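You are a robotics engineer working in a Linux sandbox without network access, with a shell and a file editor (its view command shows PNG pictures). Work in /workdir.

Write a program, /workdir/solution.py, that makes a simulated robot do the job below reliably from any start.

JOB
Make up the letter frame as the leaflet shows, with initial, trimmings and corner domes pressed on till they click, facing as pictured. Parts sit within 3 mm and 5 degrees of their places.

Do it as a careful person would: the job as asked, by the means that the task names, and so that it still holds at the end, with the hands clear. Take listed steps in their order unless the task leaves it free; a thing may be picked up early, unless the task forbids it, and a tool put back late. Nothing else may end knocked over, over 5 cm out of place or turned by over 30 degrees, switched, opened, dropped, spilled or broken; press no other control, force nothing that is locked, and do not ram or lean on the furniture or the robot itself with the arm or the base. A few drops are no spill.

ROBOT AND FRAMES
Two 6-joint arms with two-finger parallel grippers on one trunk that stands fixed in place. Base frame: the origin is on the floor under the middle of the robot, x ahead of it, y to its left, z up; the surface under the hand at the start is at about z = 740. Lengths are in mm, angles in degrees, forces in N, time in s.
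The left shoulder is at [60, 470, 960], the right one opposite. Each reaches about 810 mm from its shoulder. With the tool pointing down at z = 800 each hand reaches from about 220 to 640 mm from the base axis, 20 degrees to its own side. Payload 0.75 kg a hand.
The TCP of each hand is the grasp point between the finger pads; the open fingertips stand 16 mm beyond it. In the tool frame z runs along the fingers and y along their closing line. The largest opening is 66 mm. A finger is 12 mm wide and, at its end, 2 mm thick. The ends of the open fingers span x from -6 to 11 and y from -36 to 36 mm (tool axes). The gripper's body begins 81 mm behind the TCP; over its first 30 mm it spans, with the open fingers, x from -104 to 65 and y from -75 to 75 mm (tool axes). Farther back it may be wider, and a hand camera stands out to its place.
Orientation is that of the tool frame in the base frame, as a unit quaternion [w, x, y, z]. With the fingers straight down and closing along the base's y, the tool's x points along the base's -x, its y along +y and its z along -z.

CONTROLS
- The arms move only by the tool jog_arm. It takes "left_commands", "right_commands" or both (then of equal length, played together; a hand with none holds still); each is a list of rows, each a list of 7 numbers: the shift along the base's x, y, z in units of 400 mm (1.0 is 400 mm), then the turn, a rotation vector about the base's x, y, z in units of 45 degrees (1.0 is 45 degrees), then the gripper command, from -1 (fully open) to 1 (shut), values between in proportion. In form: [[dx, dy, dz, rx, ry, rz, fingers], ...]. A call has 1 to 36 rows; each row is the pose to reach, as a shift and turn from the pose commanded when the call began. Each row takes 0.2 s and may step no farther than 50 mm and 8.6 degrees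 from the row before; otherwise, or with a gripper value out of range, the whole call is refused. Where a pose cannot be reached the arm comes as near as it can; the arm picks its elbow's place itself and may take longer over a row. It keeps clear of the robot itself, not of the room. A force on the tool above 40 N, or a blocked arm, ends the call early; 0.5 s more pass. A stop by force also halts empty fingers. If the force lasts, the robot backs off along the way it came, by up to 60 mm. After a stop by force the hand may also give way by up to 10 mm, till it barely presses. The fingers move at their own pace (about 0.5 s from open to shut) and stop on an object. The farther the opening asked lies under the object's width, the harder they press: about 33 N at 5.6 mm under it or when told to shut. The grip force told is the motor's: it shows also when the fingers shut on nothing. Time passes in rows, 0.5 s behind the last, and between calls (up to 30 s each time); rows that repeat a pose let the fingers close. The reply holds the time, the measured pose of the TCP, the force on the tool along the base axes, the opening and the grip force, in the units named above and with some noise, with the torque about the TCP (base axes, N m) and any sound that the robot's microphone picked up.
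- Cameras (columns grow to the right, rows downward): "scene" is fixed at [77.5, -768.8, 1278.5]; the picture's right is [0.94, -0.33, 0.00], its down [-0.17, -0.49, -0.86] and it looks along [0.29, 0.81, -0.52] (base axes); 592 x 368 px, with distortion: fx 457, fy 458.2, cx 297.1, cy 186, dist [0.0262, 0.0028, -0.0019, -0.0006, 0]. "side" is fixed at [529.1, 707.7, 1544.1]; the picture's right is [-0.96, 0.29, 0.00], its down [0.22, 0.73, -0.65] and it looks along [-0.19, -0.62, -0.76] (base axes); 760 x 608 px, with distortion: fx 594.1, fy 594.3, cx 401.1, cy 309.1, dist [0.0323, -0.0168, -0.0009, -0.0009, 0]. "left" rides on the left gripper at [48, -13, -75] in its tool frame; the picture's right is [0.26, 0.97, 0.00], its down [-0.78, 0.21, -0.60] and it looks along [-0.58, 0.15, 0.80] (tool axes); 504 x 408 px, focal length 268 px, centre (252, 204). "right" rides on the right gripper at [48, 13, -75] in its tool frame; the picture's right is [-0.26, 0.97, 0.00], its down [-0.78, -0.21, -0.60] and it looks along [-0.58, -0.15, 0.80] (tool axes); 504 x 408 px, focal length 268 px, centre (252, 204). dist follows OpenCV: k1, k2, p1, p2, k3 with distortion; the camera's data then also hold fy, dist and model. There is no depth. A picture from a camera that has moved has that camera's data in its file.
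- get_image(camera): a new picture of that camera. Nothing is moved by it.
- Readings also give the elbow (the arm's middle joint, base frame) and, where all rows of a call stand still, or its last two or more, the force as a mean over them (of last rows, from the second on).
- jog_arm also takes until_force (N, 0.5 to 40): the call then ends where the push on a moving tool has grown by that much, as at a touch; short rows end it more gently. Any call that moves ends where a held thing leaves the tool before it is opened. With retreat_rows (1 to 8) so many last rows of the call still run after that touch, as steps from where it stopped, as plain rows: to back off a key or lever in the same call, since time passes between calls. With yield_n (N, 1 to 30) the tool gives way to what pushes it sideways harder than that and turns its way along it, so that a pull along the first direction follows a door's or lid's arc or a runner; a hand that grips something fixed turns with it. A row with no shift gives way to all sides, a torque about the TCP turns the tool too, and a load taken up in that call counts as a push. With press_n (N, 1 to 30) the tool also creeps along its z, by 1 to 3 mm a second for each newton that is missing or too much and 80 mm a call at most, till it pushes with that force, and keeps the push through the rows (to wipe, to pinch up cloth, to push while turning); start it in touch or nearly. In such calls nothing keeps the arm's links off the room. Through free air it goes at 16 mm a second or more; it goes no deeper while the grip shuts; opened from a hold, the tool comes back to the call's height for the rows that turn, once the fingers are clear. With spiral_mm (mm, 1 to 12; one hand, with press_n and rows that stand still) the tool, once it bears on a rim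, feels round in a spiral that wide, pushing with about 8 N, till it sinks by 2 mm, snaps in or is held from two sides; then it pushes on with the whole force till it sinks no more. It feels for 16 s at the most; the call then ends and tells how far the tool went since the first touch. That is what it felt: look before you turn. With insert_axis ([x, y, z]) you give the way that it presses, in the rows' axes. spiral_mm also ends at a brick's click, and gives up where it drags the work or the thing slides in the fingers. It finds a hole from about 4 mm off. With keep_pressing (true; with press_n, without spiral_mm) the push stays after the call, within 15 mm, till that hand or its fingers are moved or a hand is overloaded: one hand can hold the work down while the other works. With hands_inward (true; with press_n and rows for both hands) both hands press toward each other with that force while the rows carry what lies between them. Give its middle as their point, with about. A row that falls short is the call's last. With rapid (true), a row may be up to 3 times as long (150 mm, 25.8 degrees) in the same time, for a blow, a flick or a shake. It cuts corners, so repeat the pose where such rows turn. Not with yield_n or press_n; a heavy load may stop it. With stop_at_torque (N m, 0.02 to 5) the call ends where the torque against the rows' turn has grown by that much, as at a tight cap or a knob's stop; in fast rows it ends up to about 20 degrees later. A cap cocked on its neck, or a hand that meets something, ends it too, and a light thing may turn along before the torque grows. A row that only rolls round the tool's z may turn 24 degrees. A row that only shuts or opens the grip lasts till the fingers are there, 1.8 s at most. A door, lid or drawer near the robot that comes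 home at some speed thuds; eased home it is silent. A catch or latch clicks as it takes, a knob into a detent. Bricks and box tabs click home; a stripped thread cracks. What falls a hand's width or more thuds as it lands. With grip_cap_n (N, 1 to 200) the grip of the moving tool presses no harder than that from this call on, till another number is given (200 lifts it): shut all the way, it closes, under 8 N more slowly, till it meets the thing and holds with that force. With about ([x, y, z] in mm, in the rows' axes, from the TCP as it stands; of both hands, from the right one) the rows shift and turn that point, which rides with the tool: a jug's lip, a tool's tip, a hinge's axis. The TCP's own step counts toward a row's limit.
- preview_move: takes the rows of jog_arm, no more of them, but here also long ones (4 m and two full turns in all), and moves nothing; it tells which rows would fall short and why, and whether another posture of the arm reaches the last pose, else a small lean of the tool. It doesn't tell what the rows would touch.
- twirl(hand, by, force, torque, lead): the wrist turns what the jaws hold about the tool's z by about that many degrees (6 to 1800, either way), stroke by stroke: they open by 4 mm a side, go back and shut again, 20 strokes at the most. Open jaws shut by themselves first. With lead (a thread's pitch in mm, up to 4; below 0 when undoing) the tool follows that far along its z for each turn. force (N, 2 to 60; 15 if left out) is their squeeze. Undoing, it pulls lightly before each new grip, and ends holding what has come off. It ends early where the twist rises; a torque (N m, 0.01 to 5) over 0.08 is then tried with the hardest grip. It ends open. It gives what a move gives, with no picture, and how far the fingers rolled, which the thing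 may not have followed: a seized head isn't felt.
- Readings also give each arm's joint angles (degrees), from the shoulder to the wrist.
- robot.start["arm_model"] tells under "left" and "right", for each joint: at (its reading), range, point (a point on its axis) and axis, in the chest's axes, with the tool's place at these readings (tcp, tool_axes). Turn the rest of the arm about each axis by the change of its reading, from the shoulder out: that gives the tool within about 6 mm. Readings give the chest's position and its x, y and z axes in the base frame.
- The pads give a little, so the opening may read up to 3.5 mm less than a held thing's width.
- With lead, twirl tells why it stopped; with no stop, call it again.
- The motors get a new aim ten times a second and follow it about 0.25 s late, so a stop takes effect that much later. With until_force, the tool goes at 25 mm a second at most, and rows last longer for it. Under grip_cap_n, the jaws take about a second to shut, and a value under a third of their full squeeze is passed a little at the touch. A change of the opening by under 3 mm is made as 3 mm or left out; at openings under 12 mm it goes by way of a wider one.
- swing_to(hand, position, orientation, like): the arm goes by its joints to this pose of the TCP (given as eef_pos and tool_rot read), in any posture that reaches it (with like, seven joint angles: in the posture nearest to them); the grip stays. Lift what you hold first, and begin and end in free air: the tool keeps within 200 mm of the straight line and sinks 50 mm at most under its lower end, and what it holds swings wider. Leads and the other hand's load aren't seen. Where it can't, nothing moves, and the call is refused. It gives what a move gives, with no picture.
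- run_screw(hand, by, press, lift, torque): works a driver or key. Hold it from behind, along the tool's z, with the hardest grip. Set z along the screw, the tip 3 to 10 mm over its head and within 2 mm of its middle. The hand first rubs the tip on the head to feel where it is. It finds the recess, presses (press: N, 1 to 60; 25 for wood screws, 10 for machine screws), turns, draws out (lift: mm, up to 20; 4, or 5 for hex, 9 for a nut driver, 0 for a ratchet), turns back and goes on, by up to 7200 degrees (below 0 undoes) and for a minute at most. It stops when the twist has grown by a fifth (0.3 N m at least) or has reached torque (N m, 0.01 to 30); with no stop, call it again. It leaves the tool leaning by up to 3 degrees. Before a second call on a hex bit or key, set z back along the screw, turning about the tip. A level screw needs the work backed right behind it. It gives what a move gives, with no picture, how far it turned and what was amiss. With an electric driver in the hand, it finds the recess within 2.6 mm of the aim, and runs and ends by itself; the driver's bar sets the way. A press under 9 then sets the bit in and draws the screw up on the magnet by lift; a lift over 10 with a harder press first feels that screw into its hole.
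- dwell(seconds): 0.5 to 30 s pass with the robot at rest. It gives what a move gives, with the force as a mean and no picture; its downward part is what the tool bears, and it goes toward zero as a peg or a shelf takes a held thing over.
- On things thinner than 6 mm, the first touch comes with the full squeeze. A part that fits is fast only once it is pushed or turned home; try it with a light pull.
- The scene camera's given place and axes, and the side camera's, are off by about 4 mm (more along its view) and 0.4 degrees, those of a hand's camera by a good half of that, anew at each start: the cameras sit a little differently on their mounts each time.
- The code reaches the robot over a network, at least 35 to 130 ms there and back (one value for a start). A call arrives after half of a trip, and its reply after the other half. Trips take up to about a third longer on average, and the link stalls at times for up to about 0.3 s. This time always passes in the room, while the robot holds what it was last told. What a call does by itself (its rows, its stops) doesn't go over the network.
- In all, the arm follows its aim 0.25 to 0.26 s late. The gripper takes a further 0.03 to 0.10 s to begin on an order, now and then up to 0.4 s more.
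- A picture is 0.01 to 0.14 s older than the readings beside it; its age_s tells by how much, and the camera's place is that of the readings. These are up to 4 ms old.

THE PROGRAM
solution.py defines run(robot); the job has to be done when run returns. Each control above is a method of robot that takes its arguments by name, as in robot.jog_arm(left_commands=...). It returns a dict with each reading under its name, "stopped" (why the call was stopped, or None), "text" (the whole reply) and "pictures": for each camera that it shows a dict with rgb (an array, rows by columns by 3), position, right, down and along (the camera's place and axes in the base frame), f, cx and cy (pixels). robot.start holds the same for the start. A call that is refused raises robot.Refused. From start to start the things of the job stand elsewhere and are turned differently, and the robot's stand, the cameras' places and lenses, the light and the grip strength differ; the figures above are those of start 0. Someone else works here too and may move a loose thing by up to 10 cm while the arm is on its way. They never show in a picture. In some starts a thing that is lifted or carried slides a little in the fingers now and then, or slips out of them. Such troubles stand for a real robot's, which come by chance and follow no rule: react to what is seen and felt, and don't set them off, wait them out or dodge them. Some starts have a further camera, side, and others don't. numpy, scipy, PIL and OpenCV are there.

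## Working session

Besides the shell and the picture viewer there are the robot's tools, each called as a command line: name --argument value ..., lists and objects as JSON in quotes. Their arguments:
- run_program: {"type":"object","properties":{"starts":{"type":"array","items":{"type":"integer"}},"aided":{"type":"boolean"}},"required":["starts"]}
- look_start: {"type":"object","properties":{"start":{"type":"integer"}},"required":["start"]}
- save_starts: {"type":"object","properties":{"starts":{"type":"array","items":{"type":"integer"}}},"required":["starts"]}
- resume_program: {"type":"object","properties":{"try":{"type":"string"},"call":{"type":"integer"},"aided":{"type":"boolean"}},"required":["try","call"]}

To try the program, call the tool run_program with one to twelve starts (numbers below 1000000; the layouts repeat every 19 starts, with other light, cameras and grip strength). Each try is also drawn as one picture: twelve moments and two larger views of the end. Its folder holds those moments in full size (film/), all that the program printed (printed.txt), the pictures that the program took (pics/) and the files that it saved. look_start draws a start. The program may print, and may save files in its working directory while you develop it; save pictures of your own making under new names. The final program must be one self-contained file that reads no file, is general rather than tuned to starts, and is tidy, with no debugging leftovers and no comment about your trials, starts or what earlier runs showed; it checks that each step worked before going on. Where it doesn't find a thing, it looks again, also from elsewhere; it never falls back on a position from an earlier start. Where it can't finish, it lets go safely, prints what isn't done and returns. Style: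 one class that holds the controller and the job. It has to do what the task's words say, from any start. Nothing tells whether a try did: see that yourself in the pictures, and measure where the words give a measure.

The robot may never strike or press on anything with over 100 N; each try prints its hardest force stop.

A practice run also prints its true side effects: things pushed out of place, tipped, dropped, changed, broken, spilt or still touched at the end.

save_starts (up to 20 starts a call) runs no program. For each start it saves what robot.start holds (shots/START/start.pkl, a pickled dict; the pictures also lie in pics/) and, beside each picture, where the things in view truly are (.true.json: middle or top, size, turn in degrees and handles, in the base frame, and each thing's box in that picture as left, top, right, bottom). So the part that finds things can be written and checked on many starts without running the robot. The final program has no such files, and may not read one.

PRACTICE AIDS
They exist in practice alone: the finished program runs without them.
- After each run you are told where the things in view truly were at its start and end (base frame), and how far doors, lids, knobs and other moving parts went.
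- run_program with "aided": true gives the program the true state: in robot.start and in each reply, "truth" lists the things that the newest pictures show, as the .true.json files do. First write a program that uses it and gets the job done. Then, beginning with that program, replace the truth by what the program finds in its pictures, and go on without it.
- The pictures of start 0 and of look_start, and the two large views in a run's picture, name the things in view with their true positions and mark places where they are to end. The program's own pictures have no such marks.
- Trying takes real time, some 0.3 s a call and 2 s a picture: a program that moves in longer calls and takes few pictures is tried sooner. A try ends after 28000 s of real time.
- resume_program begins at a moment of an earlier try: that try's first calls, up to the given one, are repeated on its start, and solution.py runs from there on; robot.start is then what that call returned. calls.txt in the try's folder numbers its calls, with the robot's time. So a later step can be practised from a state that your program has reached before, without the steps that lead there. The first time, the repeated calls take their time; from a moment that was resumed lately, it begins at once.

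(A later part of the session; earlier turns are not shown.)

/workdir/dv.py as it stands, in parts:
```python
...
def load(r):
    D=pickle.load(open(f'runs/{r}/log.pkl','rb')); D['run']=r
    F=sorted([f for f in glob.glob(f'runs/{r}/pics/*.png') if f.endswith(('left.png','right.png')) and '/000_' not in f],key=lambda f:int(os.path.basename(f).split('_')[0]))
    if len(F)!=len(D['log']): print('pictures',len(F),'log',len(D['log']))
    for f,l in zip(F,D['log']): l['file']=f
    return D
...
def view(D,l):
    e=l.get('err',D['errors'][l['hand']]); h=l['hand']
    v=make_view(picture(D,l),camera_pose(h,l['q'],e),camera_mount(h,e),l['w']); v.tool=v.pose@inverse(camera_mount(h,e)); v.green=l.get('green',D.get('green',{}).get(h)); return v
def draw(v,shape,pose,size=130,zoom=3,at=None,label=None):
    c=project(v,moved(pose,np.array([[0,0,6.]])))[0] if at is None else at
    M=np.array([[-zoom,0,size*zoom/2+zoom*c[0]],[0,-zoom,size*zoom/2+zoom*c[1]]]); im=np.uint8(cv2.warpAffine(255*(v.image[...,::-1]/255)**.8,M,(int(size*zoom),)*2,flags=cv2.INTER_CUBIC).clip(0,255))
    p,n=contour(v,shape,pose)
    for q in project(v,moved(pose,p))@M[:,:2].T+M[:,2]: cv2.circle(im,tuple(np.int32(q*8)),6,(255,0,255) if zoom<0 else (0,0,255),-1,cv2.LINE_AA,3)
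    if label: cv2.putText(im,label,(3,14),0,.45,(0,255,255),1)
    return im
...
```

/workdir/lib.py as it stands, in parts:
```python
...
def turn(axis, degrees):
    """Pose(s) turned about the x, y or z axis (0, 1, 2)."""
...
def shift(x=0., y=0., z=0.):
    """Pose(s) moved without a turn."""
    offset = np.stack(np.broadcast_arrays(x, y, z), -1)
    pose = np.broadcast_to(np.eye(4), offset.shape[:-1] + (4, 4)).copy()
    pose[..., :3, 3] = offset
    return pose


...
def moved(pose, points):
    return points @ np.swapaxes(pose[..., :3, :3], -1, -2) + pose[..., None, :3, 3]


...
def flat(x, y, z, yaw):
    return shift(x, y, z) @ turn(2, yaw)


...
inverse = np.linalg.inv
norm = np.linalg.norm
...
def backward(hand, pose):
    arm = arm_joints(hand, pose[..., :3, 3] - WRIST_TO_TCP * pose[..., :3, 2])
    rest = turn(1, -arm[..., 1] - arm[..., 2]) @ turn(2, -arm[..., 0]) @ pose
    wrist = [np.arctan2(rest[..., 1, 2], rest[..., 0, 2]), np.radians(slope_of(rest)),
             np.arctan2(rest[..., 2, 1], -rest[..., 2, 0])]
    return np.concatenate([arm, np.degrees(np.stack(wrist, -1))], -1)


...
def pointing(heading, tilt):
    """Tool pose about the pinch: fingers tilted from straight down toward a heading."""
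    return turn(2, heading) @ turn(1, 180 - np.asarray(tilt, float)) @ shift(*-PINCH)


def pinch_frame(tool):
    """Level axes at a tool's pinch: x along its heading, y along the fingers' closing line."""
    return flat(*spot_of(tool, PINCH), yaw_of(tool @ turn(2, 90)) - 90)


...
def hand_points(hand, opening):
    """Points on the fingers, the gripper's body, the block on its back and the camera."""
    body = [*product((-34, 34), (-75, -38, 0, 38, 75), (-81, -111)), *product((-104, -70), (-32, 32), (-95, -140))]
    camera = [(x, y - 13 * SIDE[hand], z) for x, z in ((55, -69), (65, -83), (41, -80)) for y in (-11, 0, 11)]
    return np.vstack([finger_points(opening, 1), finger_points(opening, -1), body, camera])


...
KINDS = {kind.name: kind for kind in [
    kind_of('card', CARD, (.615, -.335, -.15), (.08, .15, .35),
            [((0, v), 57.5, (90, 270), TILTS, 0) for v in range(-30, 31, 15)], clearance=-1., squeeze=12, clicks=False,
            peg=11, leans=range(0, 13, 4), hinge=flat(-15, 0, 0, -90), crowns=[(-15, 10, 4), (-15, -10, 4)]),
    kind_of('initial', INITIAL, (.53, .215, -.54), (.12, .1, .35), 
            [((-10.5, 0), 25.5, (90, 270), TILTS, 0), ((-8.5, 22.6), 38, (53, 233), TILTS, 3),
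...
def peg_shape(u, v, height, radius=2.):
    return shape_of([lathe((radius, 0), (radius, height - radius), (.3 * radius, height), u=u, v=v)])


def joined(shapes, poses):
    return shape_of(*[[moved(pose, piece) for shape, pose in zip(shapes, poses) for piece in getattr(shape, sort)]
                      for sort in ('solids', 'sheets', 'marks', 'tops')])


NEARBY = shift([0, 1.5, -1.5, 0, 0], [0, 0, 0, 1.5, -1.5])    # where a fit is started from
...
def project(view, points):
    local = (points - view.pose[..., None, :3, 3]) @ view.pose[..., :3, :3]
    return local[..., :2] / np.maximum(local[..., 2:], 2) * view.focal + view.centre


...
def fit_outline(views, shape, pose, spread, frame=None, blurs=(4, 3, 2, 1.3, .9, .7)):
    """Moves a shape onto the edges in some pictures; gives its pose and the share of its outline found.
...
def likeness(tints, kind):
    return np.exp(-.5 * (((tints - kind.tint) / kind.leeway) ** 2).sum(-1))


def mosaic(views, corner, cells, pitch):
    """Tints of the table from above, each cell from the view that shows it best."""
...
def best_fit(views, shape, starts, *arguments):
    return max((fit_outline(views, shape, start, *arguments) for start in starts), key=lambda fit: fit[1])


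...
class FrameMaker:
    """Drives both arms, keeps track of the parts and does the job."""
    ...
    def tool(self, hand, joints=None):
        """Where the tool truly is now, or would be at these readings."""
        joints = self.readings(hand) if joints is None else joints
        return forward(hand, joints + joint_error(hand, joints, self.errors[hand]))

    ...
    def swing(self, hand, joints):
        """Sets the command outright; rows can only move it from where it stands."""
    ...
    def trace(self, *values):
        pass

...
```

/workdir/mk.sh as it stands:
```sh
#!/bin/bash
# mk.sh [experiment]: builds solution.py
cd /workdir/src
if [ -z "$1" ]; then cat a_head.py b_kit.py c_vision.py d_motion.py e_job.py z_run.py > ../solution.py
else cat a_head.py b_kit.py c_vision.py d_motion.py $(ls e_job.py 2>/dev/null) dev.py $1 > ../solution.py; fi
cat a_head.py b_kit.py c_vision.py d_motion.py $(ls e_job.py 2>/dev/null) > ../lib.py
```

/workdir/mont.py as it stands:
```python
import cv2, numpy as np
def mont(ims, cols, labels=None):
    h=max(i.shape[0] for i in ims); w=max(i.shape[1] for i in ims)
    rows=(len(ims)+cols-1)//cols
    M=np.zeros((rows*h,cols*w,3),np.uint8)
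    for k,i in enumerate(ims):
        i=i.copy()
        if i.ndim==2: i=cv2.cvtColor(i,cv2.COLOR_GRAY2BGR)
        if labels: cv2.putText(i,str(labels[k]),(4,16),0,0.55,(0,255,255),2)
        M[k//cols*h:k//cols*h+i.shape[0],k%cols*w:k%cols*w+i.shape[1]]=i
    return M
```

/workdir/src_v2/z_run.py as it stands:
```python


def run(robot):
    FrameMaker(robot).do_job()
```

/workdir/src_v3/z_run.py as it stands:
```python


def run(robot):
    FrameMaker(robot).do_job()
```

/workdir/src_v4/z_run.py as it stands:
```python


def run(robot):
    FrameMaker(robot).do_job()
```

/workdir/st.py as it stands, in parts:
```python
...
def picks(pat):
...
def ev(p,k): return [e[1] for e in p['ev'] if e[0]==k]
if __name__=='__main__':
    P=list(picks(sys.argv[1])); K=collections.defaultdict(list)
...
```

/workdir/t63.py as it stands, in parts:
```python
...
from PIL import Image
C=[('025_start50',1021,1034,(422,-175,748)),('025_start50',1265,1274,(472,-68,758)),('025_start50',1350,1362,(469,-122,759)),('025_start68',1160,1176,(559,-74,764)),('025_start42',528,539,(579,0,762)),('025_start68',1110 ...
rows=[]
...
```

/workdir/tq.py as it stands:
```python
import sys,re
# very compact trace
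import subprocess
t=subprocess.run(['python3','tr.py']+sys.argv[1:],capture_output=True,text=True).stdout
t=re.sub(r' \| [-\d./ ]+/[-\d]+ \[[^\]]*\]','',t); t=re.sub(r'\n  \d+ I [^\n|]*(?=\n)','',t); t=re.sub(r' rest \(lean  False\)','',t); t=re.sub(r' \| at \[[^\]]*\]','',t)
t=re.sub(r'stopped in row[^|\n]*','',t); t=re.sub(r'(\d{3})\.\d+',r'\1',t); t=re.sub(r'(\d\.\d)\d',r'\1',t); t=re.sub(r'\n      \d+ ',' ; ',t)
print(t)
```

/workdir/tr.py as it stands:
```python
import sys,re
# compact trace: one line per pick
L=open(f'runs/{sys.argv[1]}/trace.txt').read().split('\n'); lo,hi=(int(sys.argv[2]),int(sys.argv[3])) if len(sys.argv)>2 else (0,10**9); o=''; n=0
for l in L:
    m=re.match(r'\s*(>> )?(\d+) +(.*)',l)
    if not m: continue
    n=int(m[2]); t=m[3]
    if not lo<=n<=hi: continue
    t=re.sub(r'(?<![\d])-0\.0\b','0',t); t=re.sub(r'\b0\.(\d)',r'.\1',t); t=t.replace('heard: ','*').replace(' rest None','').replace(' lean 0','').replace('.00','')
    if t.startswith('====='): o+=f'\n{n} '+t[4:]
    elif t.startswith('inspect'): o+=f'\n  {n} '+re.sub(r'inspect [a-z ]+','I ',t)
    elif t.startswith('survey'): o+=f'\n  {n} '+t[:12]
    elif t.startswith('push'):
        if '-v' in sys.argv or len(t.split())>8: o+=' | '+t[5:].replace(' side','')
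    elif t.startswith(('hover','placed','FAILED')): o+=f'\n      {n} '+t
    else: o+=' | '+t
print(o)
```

```bash
cd /workdir && cat > t64.py <<'E'
from st import *
P=list(picks('025_*'))
def show(p):
    o=f"{p['run']} {p['n']} {p['name'][:9]} {p['hand'][0]}{p['tilt']:.0f}"
    for e in p['ev']:
        if e[0]=='rise': o+=f' r{e[1][0]:.1f}'
        if e[0]=='above': o+=f' a{e[1][0]:.2f}'
        if e[0]=='shut': o+=f' sh{e[1][0]:.1f}/{e[1][1]:.2f}({e[1][2]:.1f},{e[1][3]:.1f})'
        if e[0]=='hover' and (abs(e[1][3])>2.5 or e[1][0]<.35): o+=f' h{e[1][0]:.1f}({e[1][1]:.1f},{e[1][2]:.1f},{e[1][3]:.0f})'
        if e[0]=='at': o+=f' [{e[1][0]:.1f},{e[1][1]:.1f}]'
        if e[0]=='set': o+=f'{e[1][2]:.1f}'
        if e[0]=='snap': o+='*'
        if e[0]=='felt': o+=' f'+','.join(f'{x:.1f}' for x in e[1])
    print(o.replace('0.','.').replace('-.0','0'))
if __name__=='__main__':
  for p in P:
    if len(ev(p,'set'))>1 and any(k in p['name'] for k in('bead','initial','rose','butter')) : show(p)
  print()
  for p in P:
    if not ev(p,'shut') and ev(p,'rise') and 'card' not in p['name']: show(p)
E
python3 t64.py
```

```text
41 421 initial l0 a.64 r5.1 sh24.0/.74(.9,-1.3) [1.0,-.9]8.7 [-1.0,-.8]8.5 [3.6,-1.9]9.9 [.4,-.3]8.6 h.8(-.4,.3,3) [-.4,-2.9]*3.4
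41 592 white bea r20 a.95 r.6 sh16.7/.60(1.1,.2) [.5,-.2]5.4 [1.3,.2]*-.8
41 655 blue bead r15 a.88 r.4 sh16.9/.70(.2,-.7) [.8,.3]5.9 [2.6,-.9]*-.5
42 330 white bea r35 a.96 r-1.1 sh17.0/.47(.0,-.8) [.6,.5]4.1 [-.1,-.8]*-1.1
42 385 blue bead r30 a.92 r-.9 sh17.0/.57(1.0,.2) [-.8,-.5]5.5 [3.6,1.8]*-2.1
42 446 large ros r40 a.46 r-1.7 sh27.2/.58(2.7,-.3) [.6,.6]4.3 [1.1,.3]4.4 [-1.8,1.2]-2.3
43 221 initial r25 a.59 r1.7 sh26.2/.82(1.3,-.2) [-1.0,-.1]5.7 [2.7,1.1]7.3 [-2.6,-.5]5.7 [-.4,.9]5.7 [0,-2.2]7.3 [4.2,-.7]7.4 [-4.8,-.1]7.1
43 612 yellow be r15 a.92 r-1.1 sh16.8/.46(-.4,-.1) h.6(-.2,-.1,3) [-.3,-.1]6.7 [-1.0,-.5]7.3 [1.3,.4]*.9
44 521 white bea r20 a.94 r.5 sh16.6/.74(1.7,-.2) [-2.0,-1.6]6.2 [3.1,.0]*-.9
44 945 large ros r35 a.62 r.9 sh26.6/.60(1.4,0) [0,.0]5.9 [3.3,-.1]*-.2
45 272 yellow be r35 a.93 r.7 sh16.7/.65(.3,-.3) [.0,-1.0]5.6 [2.8,-.6]5.6 [-1.6,.3]7.2 [1.9,3.5]7.4 [1.4,-1.2]5.6 [3.4,-.1]6.8 [-2.7,.2]7.2
46 271 yellow be r25 a.93 r.2 sh16.8/.67(1.5,.2) [-.1,.5]5.7 [3.1,.2]*-.2
53 254 initial l35 a.60 r.4 sh26.4/.71(-1.0,-.1) [.2,-.2]6.6 [-1.9,-.2]3.5*
53 900 butterfly l35 a.56 r.8 sh25.5/.65(-.7,.0) [.6,.9]8.7 [-1.5,.1]*1.6
58 267 yellow be r35 a.94 r1.3 sh16.8/.82(1.0,-.3) [.5,-2.1]8.0 [-.9,.4]7.5 [2.7,1.7]7.9 [-.6,2.9]7.9 [1.3,-2.3]8.0 [-2.6,-.3]8.3 [4.1,-.8]8.0
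58 490 white bea r30 a.96 r1.3 sh16.8/.70(1.4,-.2) [-.1,-.9]6.3 [3.2,.3]5.8 h.8(-1.1,.3,7) [-1.0,.3]7.5 h.7(-.8,.1,5) [.9,3.0]7.9 h.7(-1.2,.3,7) [1.3,-2.8]7.9 h.7(-.8,.2,5) [4.5,.6]7.9 h.7(-1.1,.3,7) [-2.5,-.5]7.8 h.7(-1.0,.3,6)
58 651 white bea r30 a.96 r1.3 sh16.8/.65(1.2,-.3) [-.6,0]7.1 [-2.0,.0]7.2 [2.4,.4]*-.2
68 522 large ros r45 a.56 r-.1 sh26.8/.62(-1.1,.5) [.8,2.6]7.8 [-1.6,-.9]*.9
75 236 initial l35 a.68 r.7 sh26.3/.31(2.1,0) [-.2,.7]4.3 [1.5,.7]3.9*
75 481 white bea l20 a.96 r.1 sh16.9/.77(.7,.2) [-.5,-.5]5.2 [2.0,-.2]*-1.5
75 678 large ros l50 a.52 r.9 sh26.8/.59(3.9,.8) [.5,-.4]6.5 [1.4,.8]*-.7
75 1166 butterfly l30 a.59 r.6 sh38.1/.60(2.7,.6) [-.6,-.7]6.1 [2.7,-.7]*-.6

41 1079 butterfly l0 a.63 r5.6
41 1113 butterfly l5 a.63 r7.6
41 1164 butterfly l0 a.60 r5.7
44 811 small ros l0 a.77 r7.6
44 836 small ros l0 a.76 r9.1
44 1046 butterfly l0 a.69 r8.8
44 1069 butterfly l5 a.60 r1.6
68 1049 butterfly l45 a.53 r1.8
75 1539 short mou r25 a.69 r28.3
```

```bash
cd /workdir && ls runs/025_start44 | head -20; sed -n '160,166p' runs/025_start44/calls.txt | cut -c1-260; grep -B1 " rise [5-9]\| rise 1[0-9]" runs/025_start44/trace.txt runs/025_start41/trace.txt -h | grep -v "^--" | cut -c1-100 | paste - - | head -20; python3 tq.py 025_start41 135 330 | grep -o "plan[^|]*| above[^|]*| rise [-0-9.]*"; python3 tq.py 025_start44 790 900 | cut -c1-250
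```

```text
calls.txt
film
film.png
log.pkl
pics
printed.txt
solution.py
trace.txt
160 462.7 s jog_arm
161 463.7 s jog_arm
162 464.7 s jog_arm
163 465.8 s jog_arm
164 466.8 s jog_arm
165 468.9 s jog_arm
166 473.9 s jog_arm
164    push -0.9/2 -1.1/2 -0.9/0 side [-0.8 1.4]	164 rise 11.67
193    push -0.2/2 -0.2/1 side [-0.3 0.4]	193 rise 12.75
245    push -0.2/2 -0.5/1 side [0.3 1.1]	245 rise 14.01
273    push -2.0/2 -4.6/2 -7.0/2 -7.1/2 -7.1/0 side [-0.3 2.9]	273 rise 13.34
324    push -0.2/2 -0.7/1 side [-1.4 0.8]	324 rise 13.55
348    push -1.1/1 -1.2/2 -1.0/1 side [-0.1 1.2]	348 rise 14.68
400    push -0.6/2 -0.3/-0 side [1.0 -0.7]	400 rise 14.05
823    push -0.1/2 -0.3/-0 side [-0.5 -0.3]	823 rise 7.64
854    push -0.4/2 0.1/1 side [-0.1 -0.6]	854 rise 9.11
1057    push -0.2/2 0.0/-0 side [-0.3 0.6]	1057 rise 8.83
1086    push -0.1/2 1.2/-0 side [0.4 -1.1]	1086 rise 10.62
174    push -0.8/2 -1.0/2 -0.9/0 side [-0.5 0.9]	174 rise 8.00
201    push -0.1/2 -0.0/1 side [0.4 -0.8]	201 rise 7.95
256    push -0.2/1 0.1/1 side [-0.2 1.6]	256 rise 13.02
286    push -0.2/3 -0.2/1 side [0.8 0.4]	286 rise 14.76
435    push -0.1/1 0.2/1 side [0.4 -0.5]	435 rise 5.11
1101    push -0.8/1 -0.9/3 -0.9/-0 side [-0.2 0.5]	1101 rise 5.60
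1124    push -0.2/3 1.2/1 side [0.8 -1.6]	1124 rise 7.64
1182    push -0.5/3 -0.8/1 side [0.7 0.7]	1182 rise 5.69
plan left  tilt  | above left .83 [-.3 -1.4] .41 | rise 8
plan left .03 tilt  | above left .76 [-.1 .2] .07 | rise 7.9
plan left 1.2 tilt 15 | above left .84 [-.3 -1.3] .25 | rise 13.0
plan left 1.8 tilt 15 | above left .92 [.5 .3] .62 | rise 14.7
 | shut 21.4 .71 [-1.3 -.3] .05 ; hover .73 [0 .1] -.02 -.03 21.4 | down 2.4
  811 I .56 .83 [240 -6.7 740] -90.0 [0 .1] | plan left  tilt  | above left .77 [.4 -.4] .05 | rise 7.6
  829 I .46 .85 [240 -7.0 740] -89.9 [.2 -.3] | askew .71 [240 -7.0 739] .64 -.35
  836 I .61 .77 [240 -7.1 740] -89.7 [-.5 0] | truth (([482 4.0 759] -90 0) ([447 21.0 757] -90 0) ([420 -3.0 758] -90 0)) | plan left  tilt  | above left .76 [.2 -.3] -.11 | rise 9.1
  884 survey True 
  887 I .56 .82 [240 -6.9 740] -90.1 [-1.3 -.9] | askew .70 [241 -6.6 739] .50 -.19
  894 I .60 .72 [241 -6.5 740] -90.4 [.4 .3] | truth (([482 4.0 759] -90 0) ([447 21.0 757] -90 0) ([420 -3.0 758] -90 0)) | plan left  tilt  | above left .77 [.7 .0] -.14
```

```bash
cd /workdir && cat > src/e16.py <<'E'
import re
def run(robot):
    b=FrameMaker(robot); h='left'; out=[]
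    for hd,t,r in [(-81,0,0),(-81,0,4),(-81,0,8),(-81,0,-4),(-81,10,0),(-81,-10,0),(-90,0,0),(-90,25,0),(-60,0,0),(-45,20,0),(0,0,0),(0,25,0),(-150,0,0),(-150,25,0),(-30,-20,0)]:
        R=pointing(hd,t); R=turn(1,r)@R
        b.swing(h,backward(h,shift(330,144,900)@R))
        for x in (215,230,240,245,250,255,260,270,285):
            zs=[]; lo,step=880,5
            for step in (5,.5):
                Z=lo-step*np.arange(34 if step>1 else 12); rows=[[(x-330)/400,0,(z-900)/400,0,0,0,-1] for z in Z]
                m=re.search(r'\(row (\d+): ([^;]*)',robot.preview_move(left_commands=rows)['text'])
                if not m: lo=None if step>1 else Z[-1]; break
                lo=Z[max(int(m[1])-2,0)]
            out.append((hd,t,r,x,lo,m and m[2]))
    pickle.dump(out,open('lim.pkl','wb'))
E
./mk.sh e16.py
```

```text
(no output)
```

run_program --starts '[6]'

```text
start 6: the program ran to its end; ended at 43 s after 219 calls; force stops 0; side effects: none; picture: runs/026_start6/film.png
truly, at the start (base frame, mm): long moulding middle [378.0, 240.0, 746.0], turned -8.0 degrees; short moulding middle [325.0, 302.0, 746.0], turned 0.0 degrees; long moulding middle [370.0, 368.0, 746.0], turned 0.0 degrees; short moulding middle [370.0, 451.0, 746.0], turned -171.0 degrees; mount card middle [240.0, 144.0, 752.0], turned 9.0 degrees; dotted initial middle [247.0, -26.0, 746.0], turned 167.0 degrees; corner dome middle [355.0, -166.0, 751.0], turned -87.0 degrees; corner dome middle [365.0, -340.0, 751.0], turned -87.0 degrees; corner dome middle [418.0, -220.0, 751.0], turned -87.0 degrees; corner dome middle [481.0, -275.0, 751.0], turned -87.0 degrees; large rose middle [478.0, -217.0, 755.0], turned -87.0 degrees; large rose middle [362.0, -282.0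, 755.0], turned -17.0 degrees; small rose middle [414.0, -163.0, 753.0], turned -57.0 degrees; small rose middle [545.0, -329.0, 753.0], turned 53.0 degrees; medium rose middle [425.0, -336.0, 754.0], turned -77.0 degrees; leaf sprig middle [542.0, -161.0, 753.0], turned -37.0 degrees
truly, at the end (base frame, mm): long moulding middle [378.0, 240.0, 746.0], turned -8.0 degrees; short moulding middle [325.0, 302.0, 746.0], turned 0.0 degrees; long moulding middle [370.0, 368.0, 746.0], turned 0.0 degrees; short moulding middle [370.0, 451.0, 746.0], turned -171.0 degrees; mount card middle [240.0, 144.0, 752.0], turned 9.0 degrees; dotted initial middle [247.0, -26.0, 746.0], turned 167.0 degrees; corner dome middle [355.0, -166.0, 751.0], turned -87.0 degrees; corner dome middle [365.0, -340.0, 751.0], turned -87.0 degrees; corner dome middle [418.0, -220.0, 751.0], turned -87.0 degrees; corner dome middle [481.0, -275.0, 751.0], turned -87.0 degrees; large rose middle [478.0, -217.0, 755.0], turned -87.0 degrees; large rose middle [362.0, -282.0, 755.0], turned -17.0 degrees; small rose middle [414.0, -163.0, 753.0], turned -57.0 degrees; small rose middle [545.0, -329.0, 753.0], turned 53.0 degrees; medium rose middle [425.0, -336.0, 754.0], turned -77.0 degrees; leaf sprig middle [542.0, -161.0, 753.0], turned -37.0 degrees
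```

```bash
cd /workdir && cat > t65.py <<'E'
from lib import *
import pickle,itertools
O=pickle.load(open('runs/026_start6/lim.pkl','rb'))
for k,g in itertools.groupby(O,lambda o:o[:3]): print(k,' '.join(f"{o[3]}:{o[4]}" for o in g))
print(set(o[5] for o in O))
E
python3 t65.py
```

```text
(-81, 0, 0) 215:830.5 230:798.0 240:769.5 245:749.0 250:748.0 255:None 260:None 270:None 285:None
(-81, 0, 4) 215:827.0 230:788.5 240:744.5 245:742.5 250:None 255:None 260:None 270:None 285:None
(-81, 0, 8) 215:822.5 230:771.0 240:729.5 245:None 250:None 255:None 260:None 270:None 285:None
(-81, 0, -4) 215:832.5 230:806.5 240:787.5 245:755.5 250:754.5 255:754.0 260:736.0 270:None 285:None
(-81, 10, 0) 215:832.0 230:802.5 240:781.5 245:752.5 250:752.0 255:746.0 260:None 270:None 285:None
(-81, -10, 0) 215:828.0 230:795.5 240:754.5 245:752.5 250:743.0 255:None 260:None 270:None 285:None
(-90, 0, 0) 215:828.5 230:796.5 240:749.5 245:749.5 250:748.5 255:None 260:None 270:None 285:None
(-90, 25, 0) 215:832.0 230:804.5 240:762.5 245:762.0 250:760.5 255:None 260:None 270:None 285:None
(-60, 0, 0) 215:823.5 230:793.5 240:772.5 245:748.0 250:None 255:None 260:None 270:None 285:None
(-45, 20, 0) 215:823.0 230:803.5 240:792.5 245:789.0 250:781.5 255:758.0 260:749.5 270:None 285:None
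(0, 0, 0) 215:752.0 230:748.0 240:None 245:None 250:None 255:None 260:None 270:None 285:None
(0, 25, 0) 215:794.0 230:781.5 240:781.5 245:781.5 250:781.5 255:781.5 260:779.5 270:774.5 285:None
(-150, 0, 0) 215:807.5 230:777.5 240:727.5 245:727.5 250:727.5 255:727.5 260:727.5 270:727.0 285:None
(-150, 25, 0) 215:None 230:None 240:None 245:None 250:None 255:None 260:None 270:None 285:None
(-30, -20, 0) 215:None 230:None 240:None 245:None 250:None 255:None 260:None 270:None 285:None
{None, "the arm would meet the robot's body"}
```

```bash
cd /workdir && cat >> t65.py <<'E'
P=hand_points('left',66)
for k,g in itertools.groupby(O,lambda o:o[:3]):
    o=''
    for hd,t,r,x,z,_ in g:
        if z is None: continue
        W=moved(shift(x,144,z)@turn(1,r)@pointing(hd,t),P); d=np.c_[W[:,0]-170,W[:,2]-830]; D=np.where((d>0).all(1),norm(d,axis=1),d.max(1)); i=D.argmin(); o+=f' {D[i]:.0f}{"FCB"[int(P[i,2]<-41)+int(P[i,2]<-65)]}({d[i,0]:.0f},{d[i,1]:.0f})'
    print(k,o)
E
python3 t65.py | tail -15
```

```text
(-81, 0, 0)  9F(7,5) 12F(11,6) 3C(3,-6) 8C(8,-27) 11B(1,11)
(-81, 0, 4)  9F(8,4) 14F(14,-1) 7C(7,-27) 11B(3,11)
(-81, 0, 8)  9F(8,2) 4C(2,4) 6B(5,3)
(-81, 0, -4)  8F(7,4) 14F(14,-1) 7C(-0,7) 3C(3,-5) 8C(8,-6) 11B(-0,11) 5B(5,-7)
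(-81, 10, 0)  9F(7,5) 12F(10,7) 2C(2,-0) 7C(7,-9) 8B(-1,8) 4B(4,2)
(-81, -10, 0)  8F(7,4) 13F(12,5) 5C(5,-18) 10C(10,-20) 11B(4,10)
(-90, 0, 0)  8F(8,3) 14F(13,4) 7C(7,-26) 12C(12,-26) 13B(5,12)
(-90, 25, 0)  8F(8,3) 12C(-3,12) 4B(-5,4) 4B(0,4) 5B(5,2)
(-60, 0, 0)  8F(7,4) 12F(12,1) 2C(2,-4) 7C(7,-28)
(-45, 20, 0)  8F(5,6) 9F(8,4) 4C(-6,4) 0C(-1,0) 4C(4,-7) 4C(4,-12) -3B(-5,-3)
(0, 0, 0)  3B(-6,3) 9B(9,-1)
(0, 25, 0)  1C(-3,1) 3B(-20,3) 3B(-10,3) 3B(-5,3) 3B(-0,3) 6B(5,3) 10B(10,1) 7B(5,5)
(-150, 0, 0)  15F(15,3) 16C(16,2) -0B(-0,-10) 4B(-35,4) 4B(-30,4) 4B(-25,4) 4B(-20,4) 4B(-10,4)
(-150, 25, 0) 
(-30, -20, 0) 
```

```bash
cd /workdir && cat > t66.py <<'E'
from dv import *
from st import picks,ev
ims=[]; R=[]
P=list(picks('025_*')); runs={}
for p in P:
    if p['rest'] or not ev(p,'set') or 'mould' in p['name'] or p['name'] in('card','initial','corner dome'): continue
    D=runs.setdefault(p['run'],None) or load('025_start'+p['run']); runs[p['run']]=D
    l=[l for l in D['log'] if l['n']>p['n'] and l['tag']=='set_on_pegs'][0]; v=view(D,l); u,w=map(float,p['place']); goal=D['board']@shift(u,w,0)
    peg=peg_shape(0,0,7); seen,sc=best_fit([v],peg,NEARBY@goal,[3,3,.01,.01,.01,.01],None,(3,2,1.3,.9,.7)); F=pinch_frame(v.tool); d=(inverse(F)@(seen-goal))[:2,3]
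    s=ev(p,'set'); at=ev(p,'at'); ok=s[-1][2]<3.6
    R.append((p['run'],p['n'],p['name'],p['tilt'],sc,d,len(s),at[-1][:2] if ok else None,s[0][2]))
    if len(s)>1:
        print(p['run'],p['n'],p['name'][:8],p['hand'][0],p['tilt'],f'peg {sc:.2f}',d.round(1),len(s),'ok at',at[-1][:2] if ok else None,'first',s[0][2])
    if len(s)>2:
        c=project(v,moved(goal,np.array([[0,0,22.]])))[0]; im=draw(v,joined([peg,KINDS[l['held'][0]].shape],[goal,v.tool@l['held'][1]]),np.eye(4),130,2.6,c,f"{p['run']} {p['n']}"); ims.append(im)
A=np.array([r[5] for r in R if r[6]==1 and r[4]>.5]); print('first-try',len(A),'of',sum(r[6]==1 for r in R),A.mean(0),A.std(0))
pickle.dump(R,open('r66.pkl','wb')); cv2.imwrite('v.png',np.vstack([np.hstack(ims[:3]),np.hstack(ims[3:6])]))
E
python3 t66.py
```

```text
41 592 white be r 20.0 peg 0.72 [1.2 0. ] 2 ok at [1.3, 0.2] first 5.43
41 655 blue bea r 15.0 peg 0.83 [ 0.9 -0.8] 2 ok at [2.6, -0.9] first 5.92
42 330 white be r 35.0 peg 0.68 [1.3 0. ] 2 ok at [-0.1, -0.8] first 4.1
42 385 blue bea r 30.0 peg 0.80 [1.2 0.1] 2 ok at [3.6, 1.8] first 5.54
42 446 large ro r 40.0 peg 0.79 [ 1.4 -0.1] 3 ok at [-1.8, 1.2] first 4.34
43 612 yellow b r 15.0 peg 0.63 [1.3 0.3] 3 ok at [1.3, 0.4] first 6.67
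44 521 white be r 20.0 peg 0.73 [ 0.7 -0.3] 2 ok at [3.1, 0.0] first 6.23
44 945 large ro r 35.0 peg 0.74 [ 0.8 -0.9] 2 ok at [3.3, -0.1] first 5.88
45 272 yellow b r 35.0 peg 0.76 [ 0.6 -0.3] 7 ok at None first 5.6
46 271 yellow b r 25.0 peg 0.68 [ 1.3 -0.4] 2 ok at [3.1, 0.2] first 5.72
53 900 butterfl l 35.0 peg 0.75 [ 0.4 -0.2] 2 ok at [-1.5, 0.1] first 8.71
58 267 yellow b r 35.0 peg 0.69 [ 1.  -0.2] 7 ok at None first 8.02
58 490 white be r 30.0 peg 0.73 [ 1.6 -0.1] 7 ok at None first 6.26
58 651 white be r 30.0 peg 0.71 [1.4 0.4] 3 ok at [2.4, 0.4] first 7.1
68 522 large ro r 45.0 peg 0.72 [ 1.5 -0.2] 2 ok at [-1.6, -0.9] first 7.82
75 481 white be l 20.0 peg 0.75 [ 0.4 -0.3] 2 ok at [2.0, -0.2] first 5.24
75 678 large ro l 50.0 peg 0.73 [0.  1.3] 2 ok at [1.4, 0.8] first 6.48
75 1166 butterfl l 30.0 peg 0.73 [0.3 0.3] 2 ok at [2.7, -0.7] first 6.07
first-try 79 of 83 [ 0.53 -0.05] [0.64 0.48]
```

View /workdir/v.png

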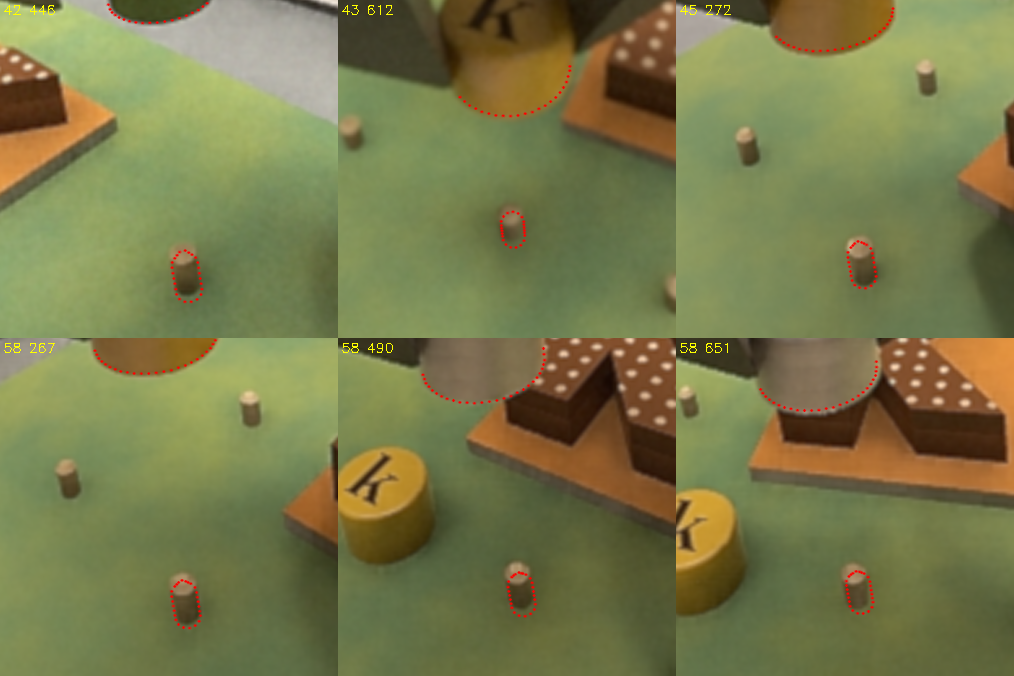

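```bash
cd /workdir && cat > t67.py <<'E'
import glob,re,numpy as np
for f in sorted(glob.glob('runs/025_*/trace.txt')):
    N=[];A=[];h=None;hand=None; by={}
    for l in open(f):
        w=l.replace('[',' ').replace(']',' ').split()
        if len(w)<2: continue
        if w[1]=='plan': hand=w[2]
        if w[1]=='hover': h=int(w[0])
        if w[1]=='at' and h: by.setdefault(hand,[]).append((int(w[0])-h-3,float(w[2]),float(w[3])))
        if w[1]=='set': by[hand][-1]=(by[hand][-1][0],by[hand][-1][1]-float(w[2]),by[hand][-1][2]-float(w[3]))
    print(f[14:16],*[f"{k[0]}: n {len(v)} nudges {np.mean(v,0)[0]:.1f} full {np.mean(np.array(v)[:,0]>=12):.2f} mean {np.mean(v,0)[1:].round(1)} sd {np.std(v,0)[1:].round(1)} " for k,v in sorted(by.items())])
E
python3 t67.py
cat > t68.py <<'E'
from dv import *
ims=[]
for r,n,name,true in (('025_start53',1100,'long moulding',(334.4,-6.8,45.7)),('025_start53',1287,'short moulding',(334.4,-6.8,165.7)),('025_start43',1535,'short moulding',(619,299,161.5))):
    D=load(r); l=[l for l in D['log'] if l['n']==n][0]; v=view(D,l); k=KINDS[name]; P=flat(true[0],true[1],740,true[2])
    im=draw(v,k.shape,P,340,1.1); reach=150; ch=mosaic([v],P[:2,3]-reach,(200,200),1.5); like=np.minimum(1.4*likeness(ch.tints,k),1)
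    ims.append(np.vstack([im,cv2.resize(np.uint8(255*like)[...,None].repeat(3,-1),(374,374))]))
    print([round(fit_outline([v],k.shape,P@shift(x=d),[5,5,1,.3,.3,12])[1],2) for d in (-40,-20,-10,0,10,20,40)])
cv2.imwrite('v.png',np.hstack(ims))
E
python3 t68.py
```

```text
41 l: n 14 nudges 5.4 full 0.14 mean [ 0.6 -0.6] sd [1. 1.]  r: n 13 nudges 4.2 full 0.00 mean [ 0.3 -0.1] sd [0.7 0.4] 
42 l: n 11 nudges 7.2 full 0.36 mean [ 0.3 -0.1] sd [0.9 0.7]  r: n 13 nudges 3.6 full 0.08 mean [0.2 0.4] sd [0.9 0.7] 
43 l: n 3 nudges 6.7 full 0.33 mean [-0.3  0.2] sd [0.2 0.7]  r: n 25 nudges 4.6 full 0.08 mean [0.1 0.2] sd [0.8 0.6] 
44 l: n 10 nudges 6.4 full 0.20 mean [ 0.2 -0.1] sd [1.1 0.5]  r: n 16 nudges 6.9 full 0.31 mean [ 0.6 -0.2] sd [1.  0.8] 
45 l: n 15 nudges 4.5 full 0.07 mean [0.1 0.2] sd [0.4 0.5]  r: n 19 nudges 7.5 full 0.42 mean [ 0.3 -0. ] sd [0.7 0.8] 
46 l: n 7 nudges 5.9 full 0.00 mean [-0.3 -0.6] sd [0.8 0.3]  r: n 14 nudges 4.8 full 0.21 mean [-0.   0.4] sd [0.7 0.6] 
50 r: n 9 nudges 6.0 full 0.22 mean [-0.   0.1] sd [0.6 0.3] 
53 l: n 11 nudges 4.3 full 0.09 mean [ 0.3 -0.3] sd [0.5 0.5]  r: n 22 nudges 4.7 full 0.18 mean [-0.1 -0.1] sd [1.  0.8] 
58 l: n 16 nudges 4.1 full 0.06 mean [0.2 0.3] sd [0.5 0.5]  r: n 26 nudges 6.3 full 0.23 mean [ 0.5 -0. ] sd [0.7 0.8] 
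68 l: n 7 nudges 5.4 full 0.14 mean [0.  0.1] sd [0.2 0.5]  r: n 16 nudges 8.9 full 0.56 mean [-0.2 -0.4] sd [2.5 2.1] 
70 l: n 10 nudges 3.0 full 0.00 mean [0.5 0.3] sd [0.6 0.5]  r: n 5 nudges 3.8 full 0.20 mean [-0.   0.5] sd [0.5 0.7] 
75 l: n 19 nudges 2.5 full 0.00 mean [0.2 0.1] sd [0.5 0.5]  r: n 5 nudges 3.6 full 0.20 mean [ 0.1 -0.3] sd [0.4 0.7] 
[np.float64(0.52), np.float64(0.6), np.float64(0.62), np.float64(0.7), np.float64(0.63), np.float64(0.59), np.float64(0.52)]
[np.float64(0.57), np.float64(0.64), np.float64(0.68), np.float64(0.8), np.float64(0.7), np.float64(0.69), np.float64(0.61)]
[np.float64(0.53), np.float64(0.6), np.float64(0.66), np.float64(0.73), np.float64(0.65), np.float64(0.61), np.float64(0.52)]
```

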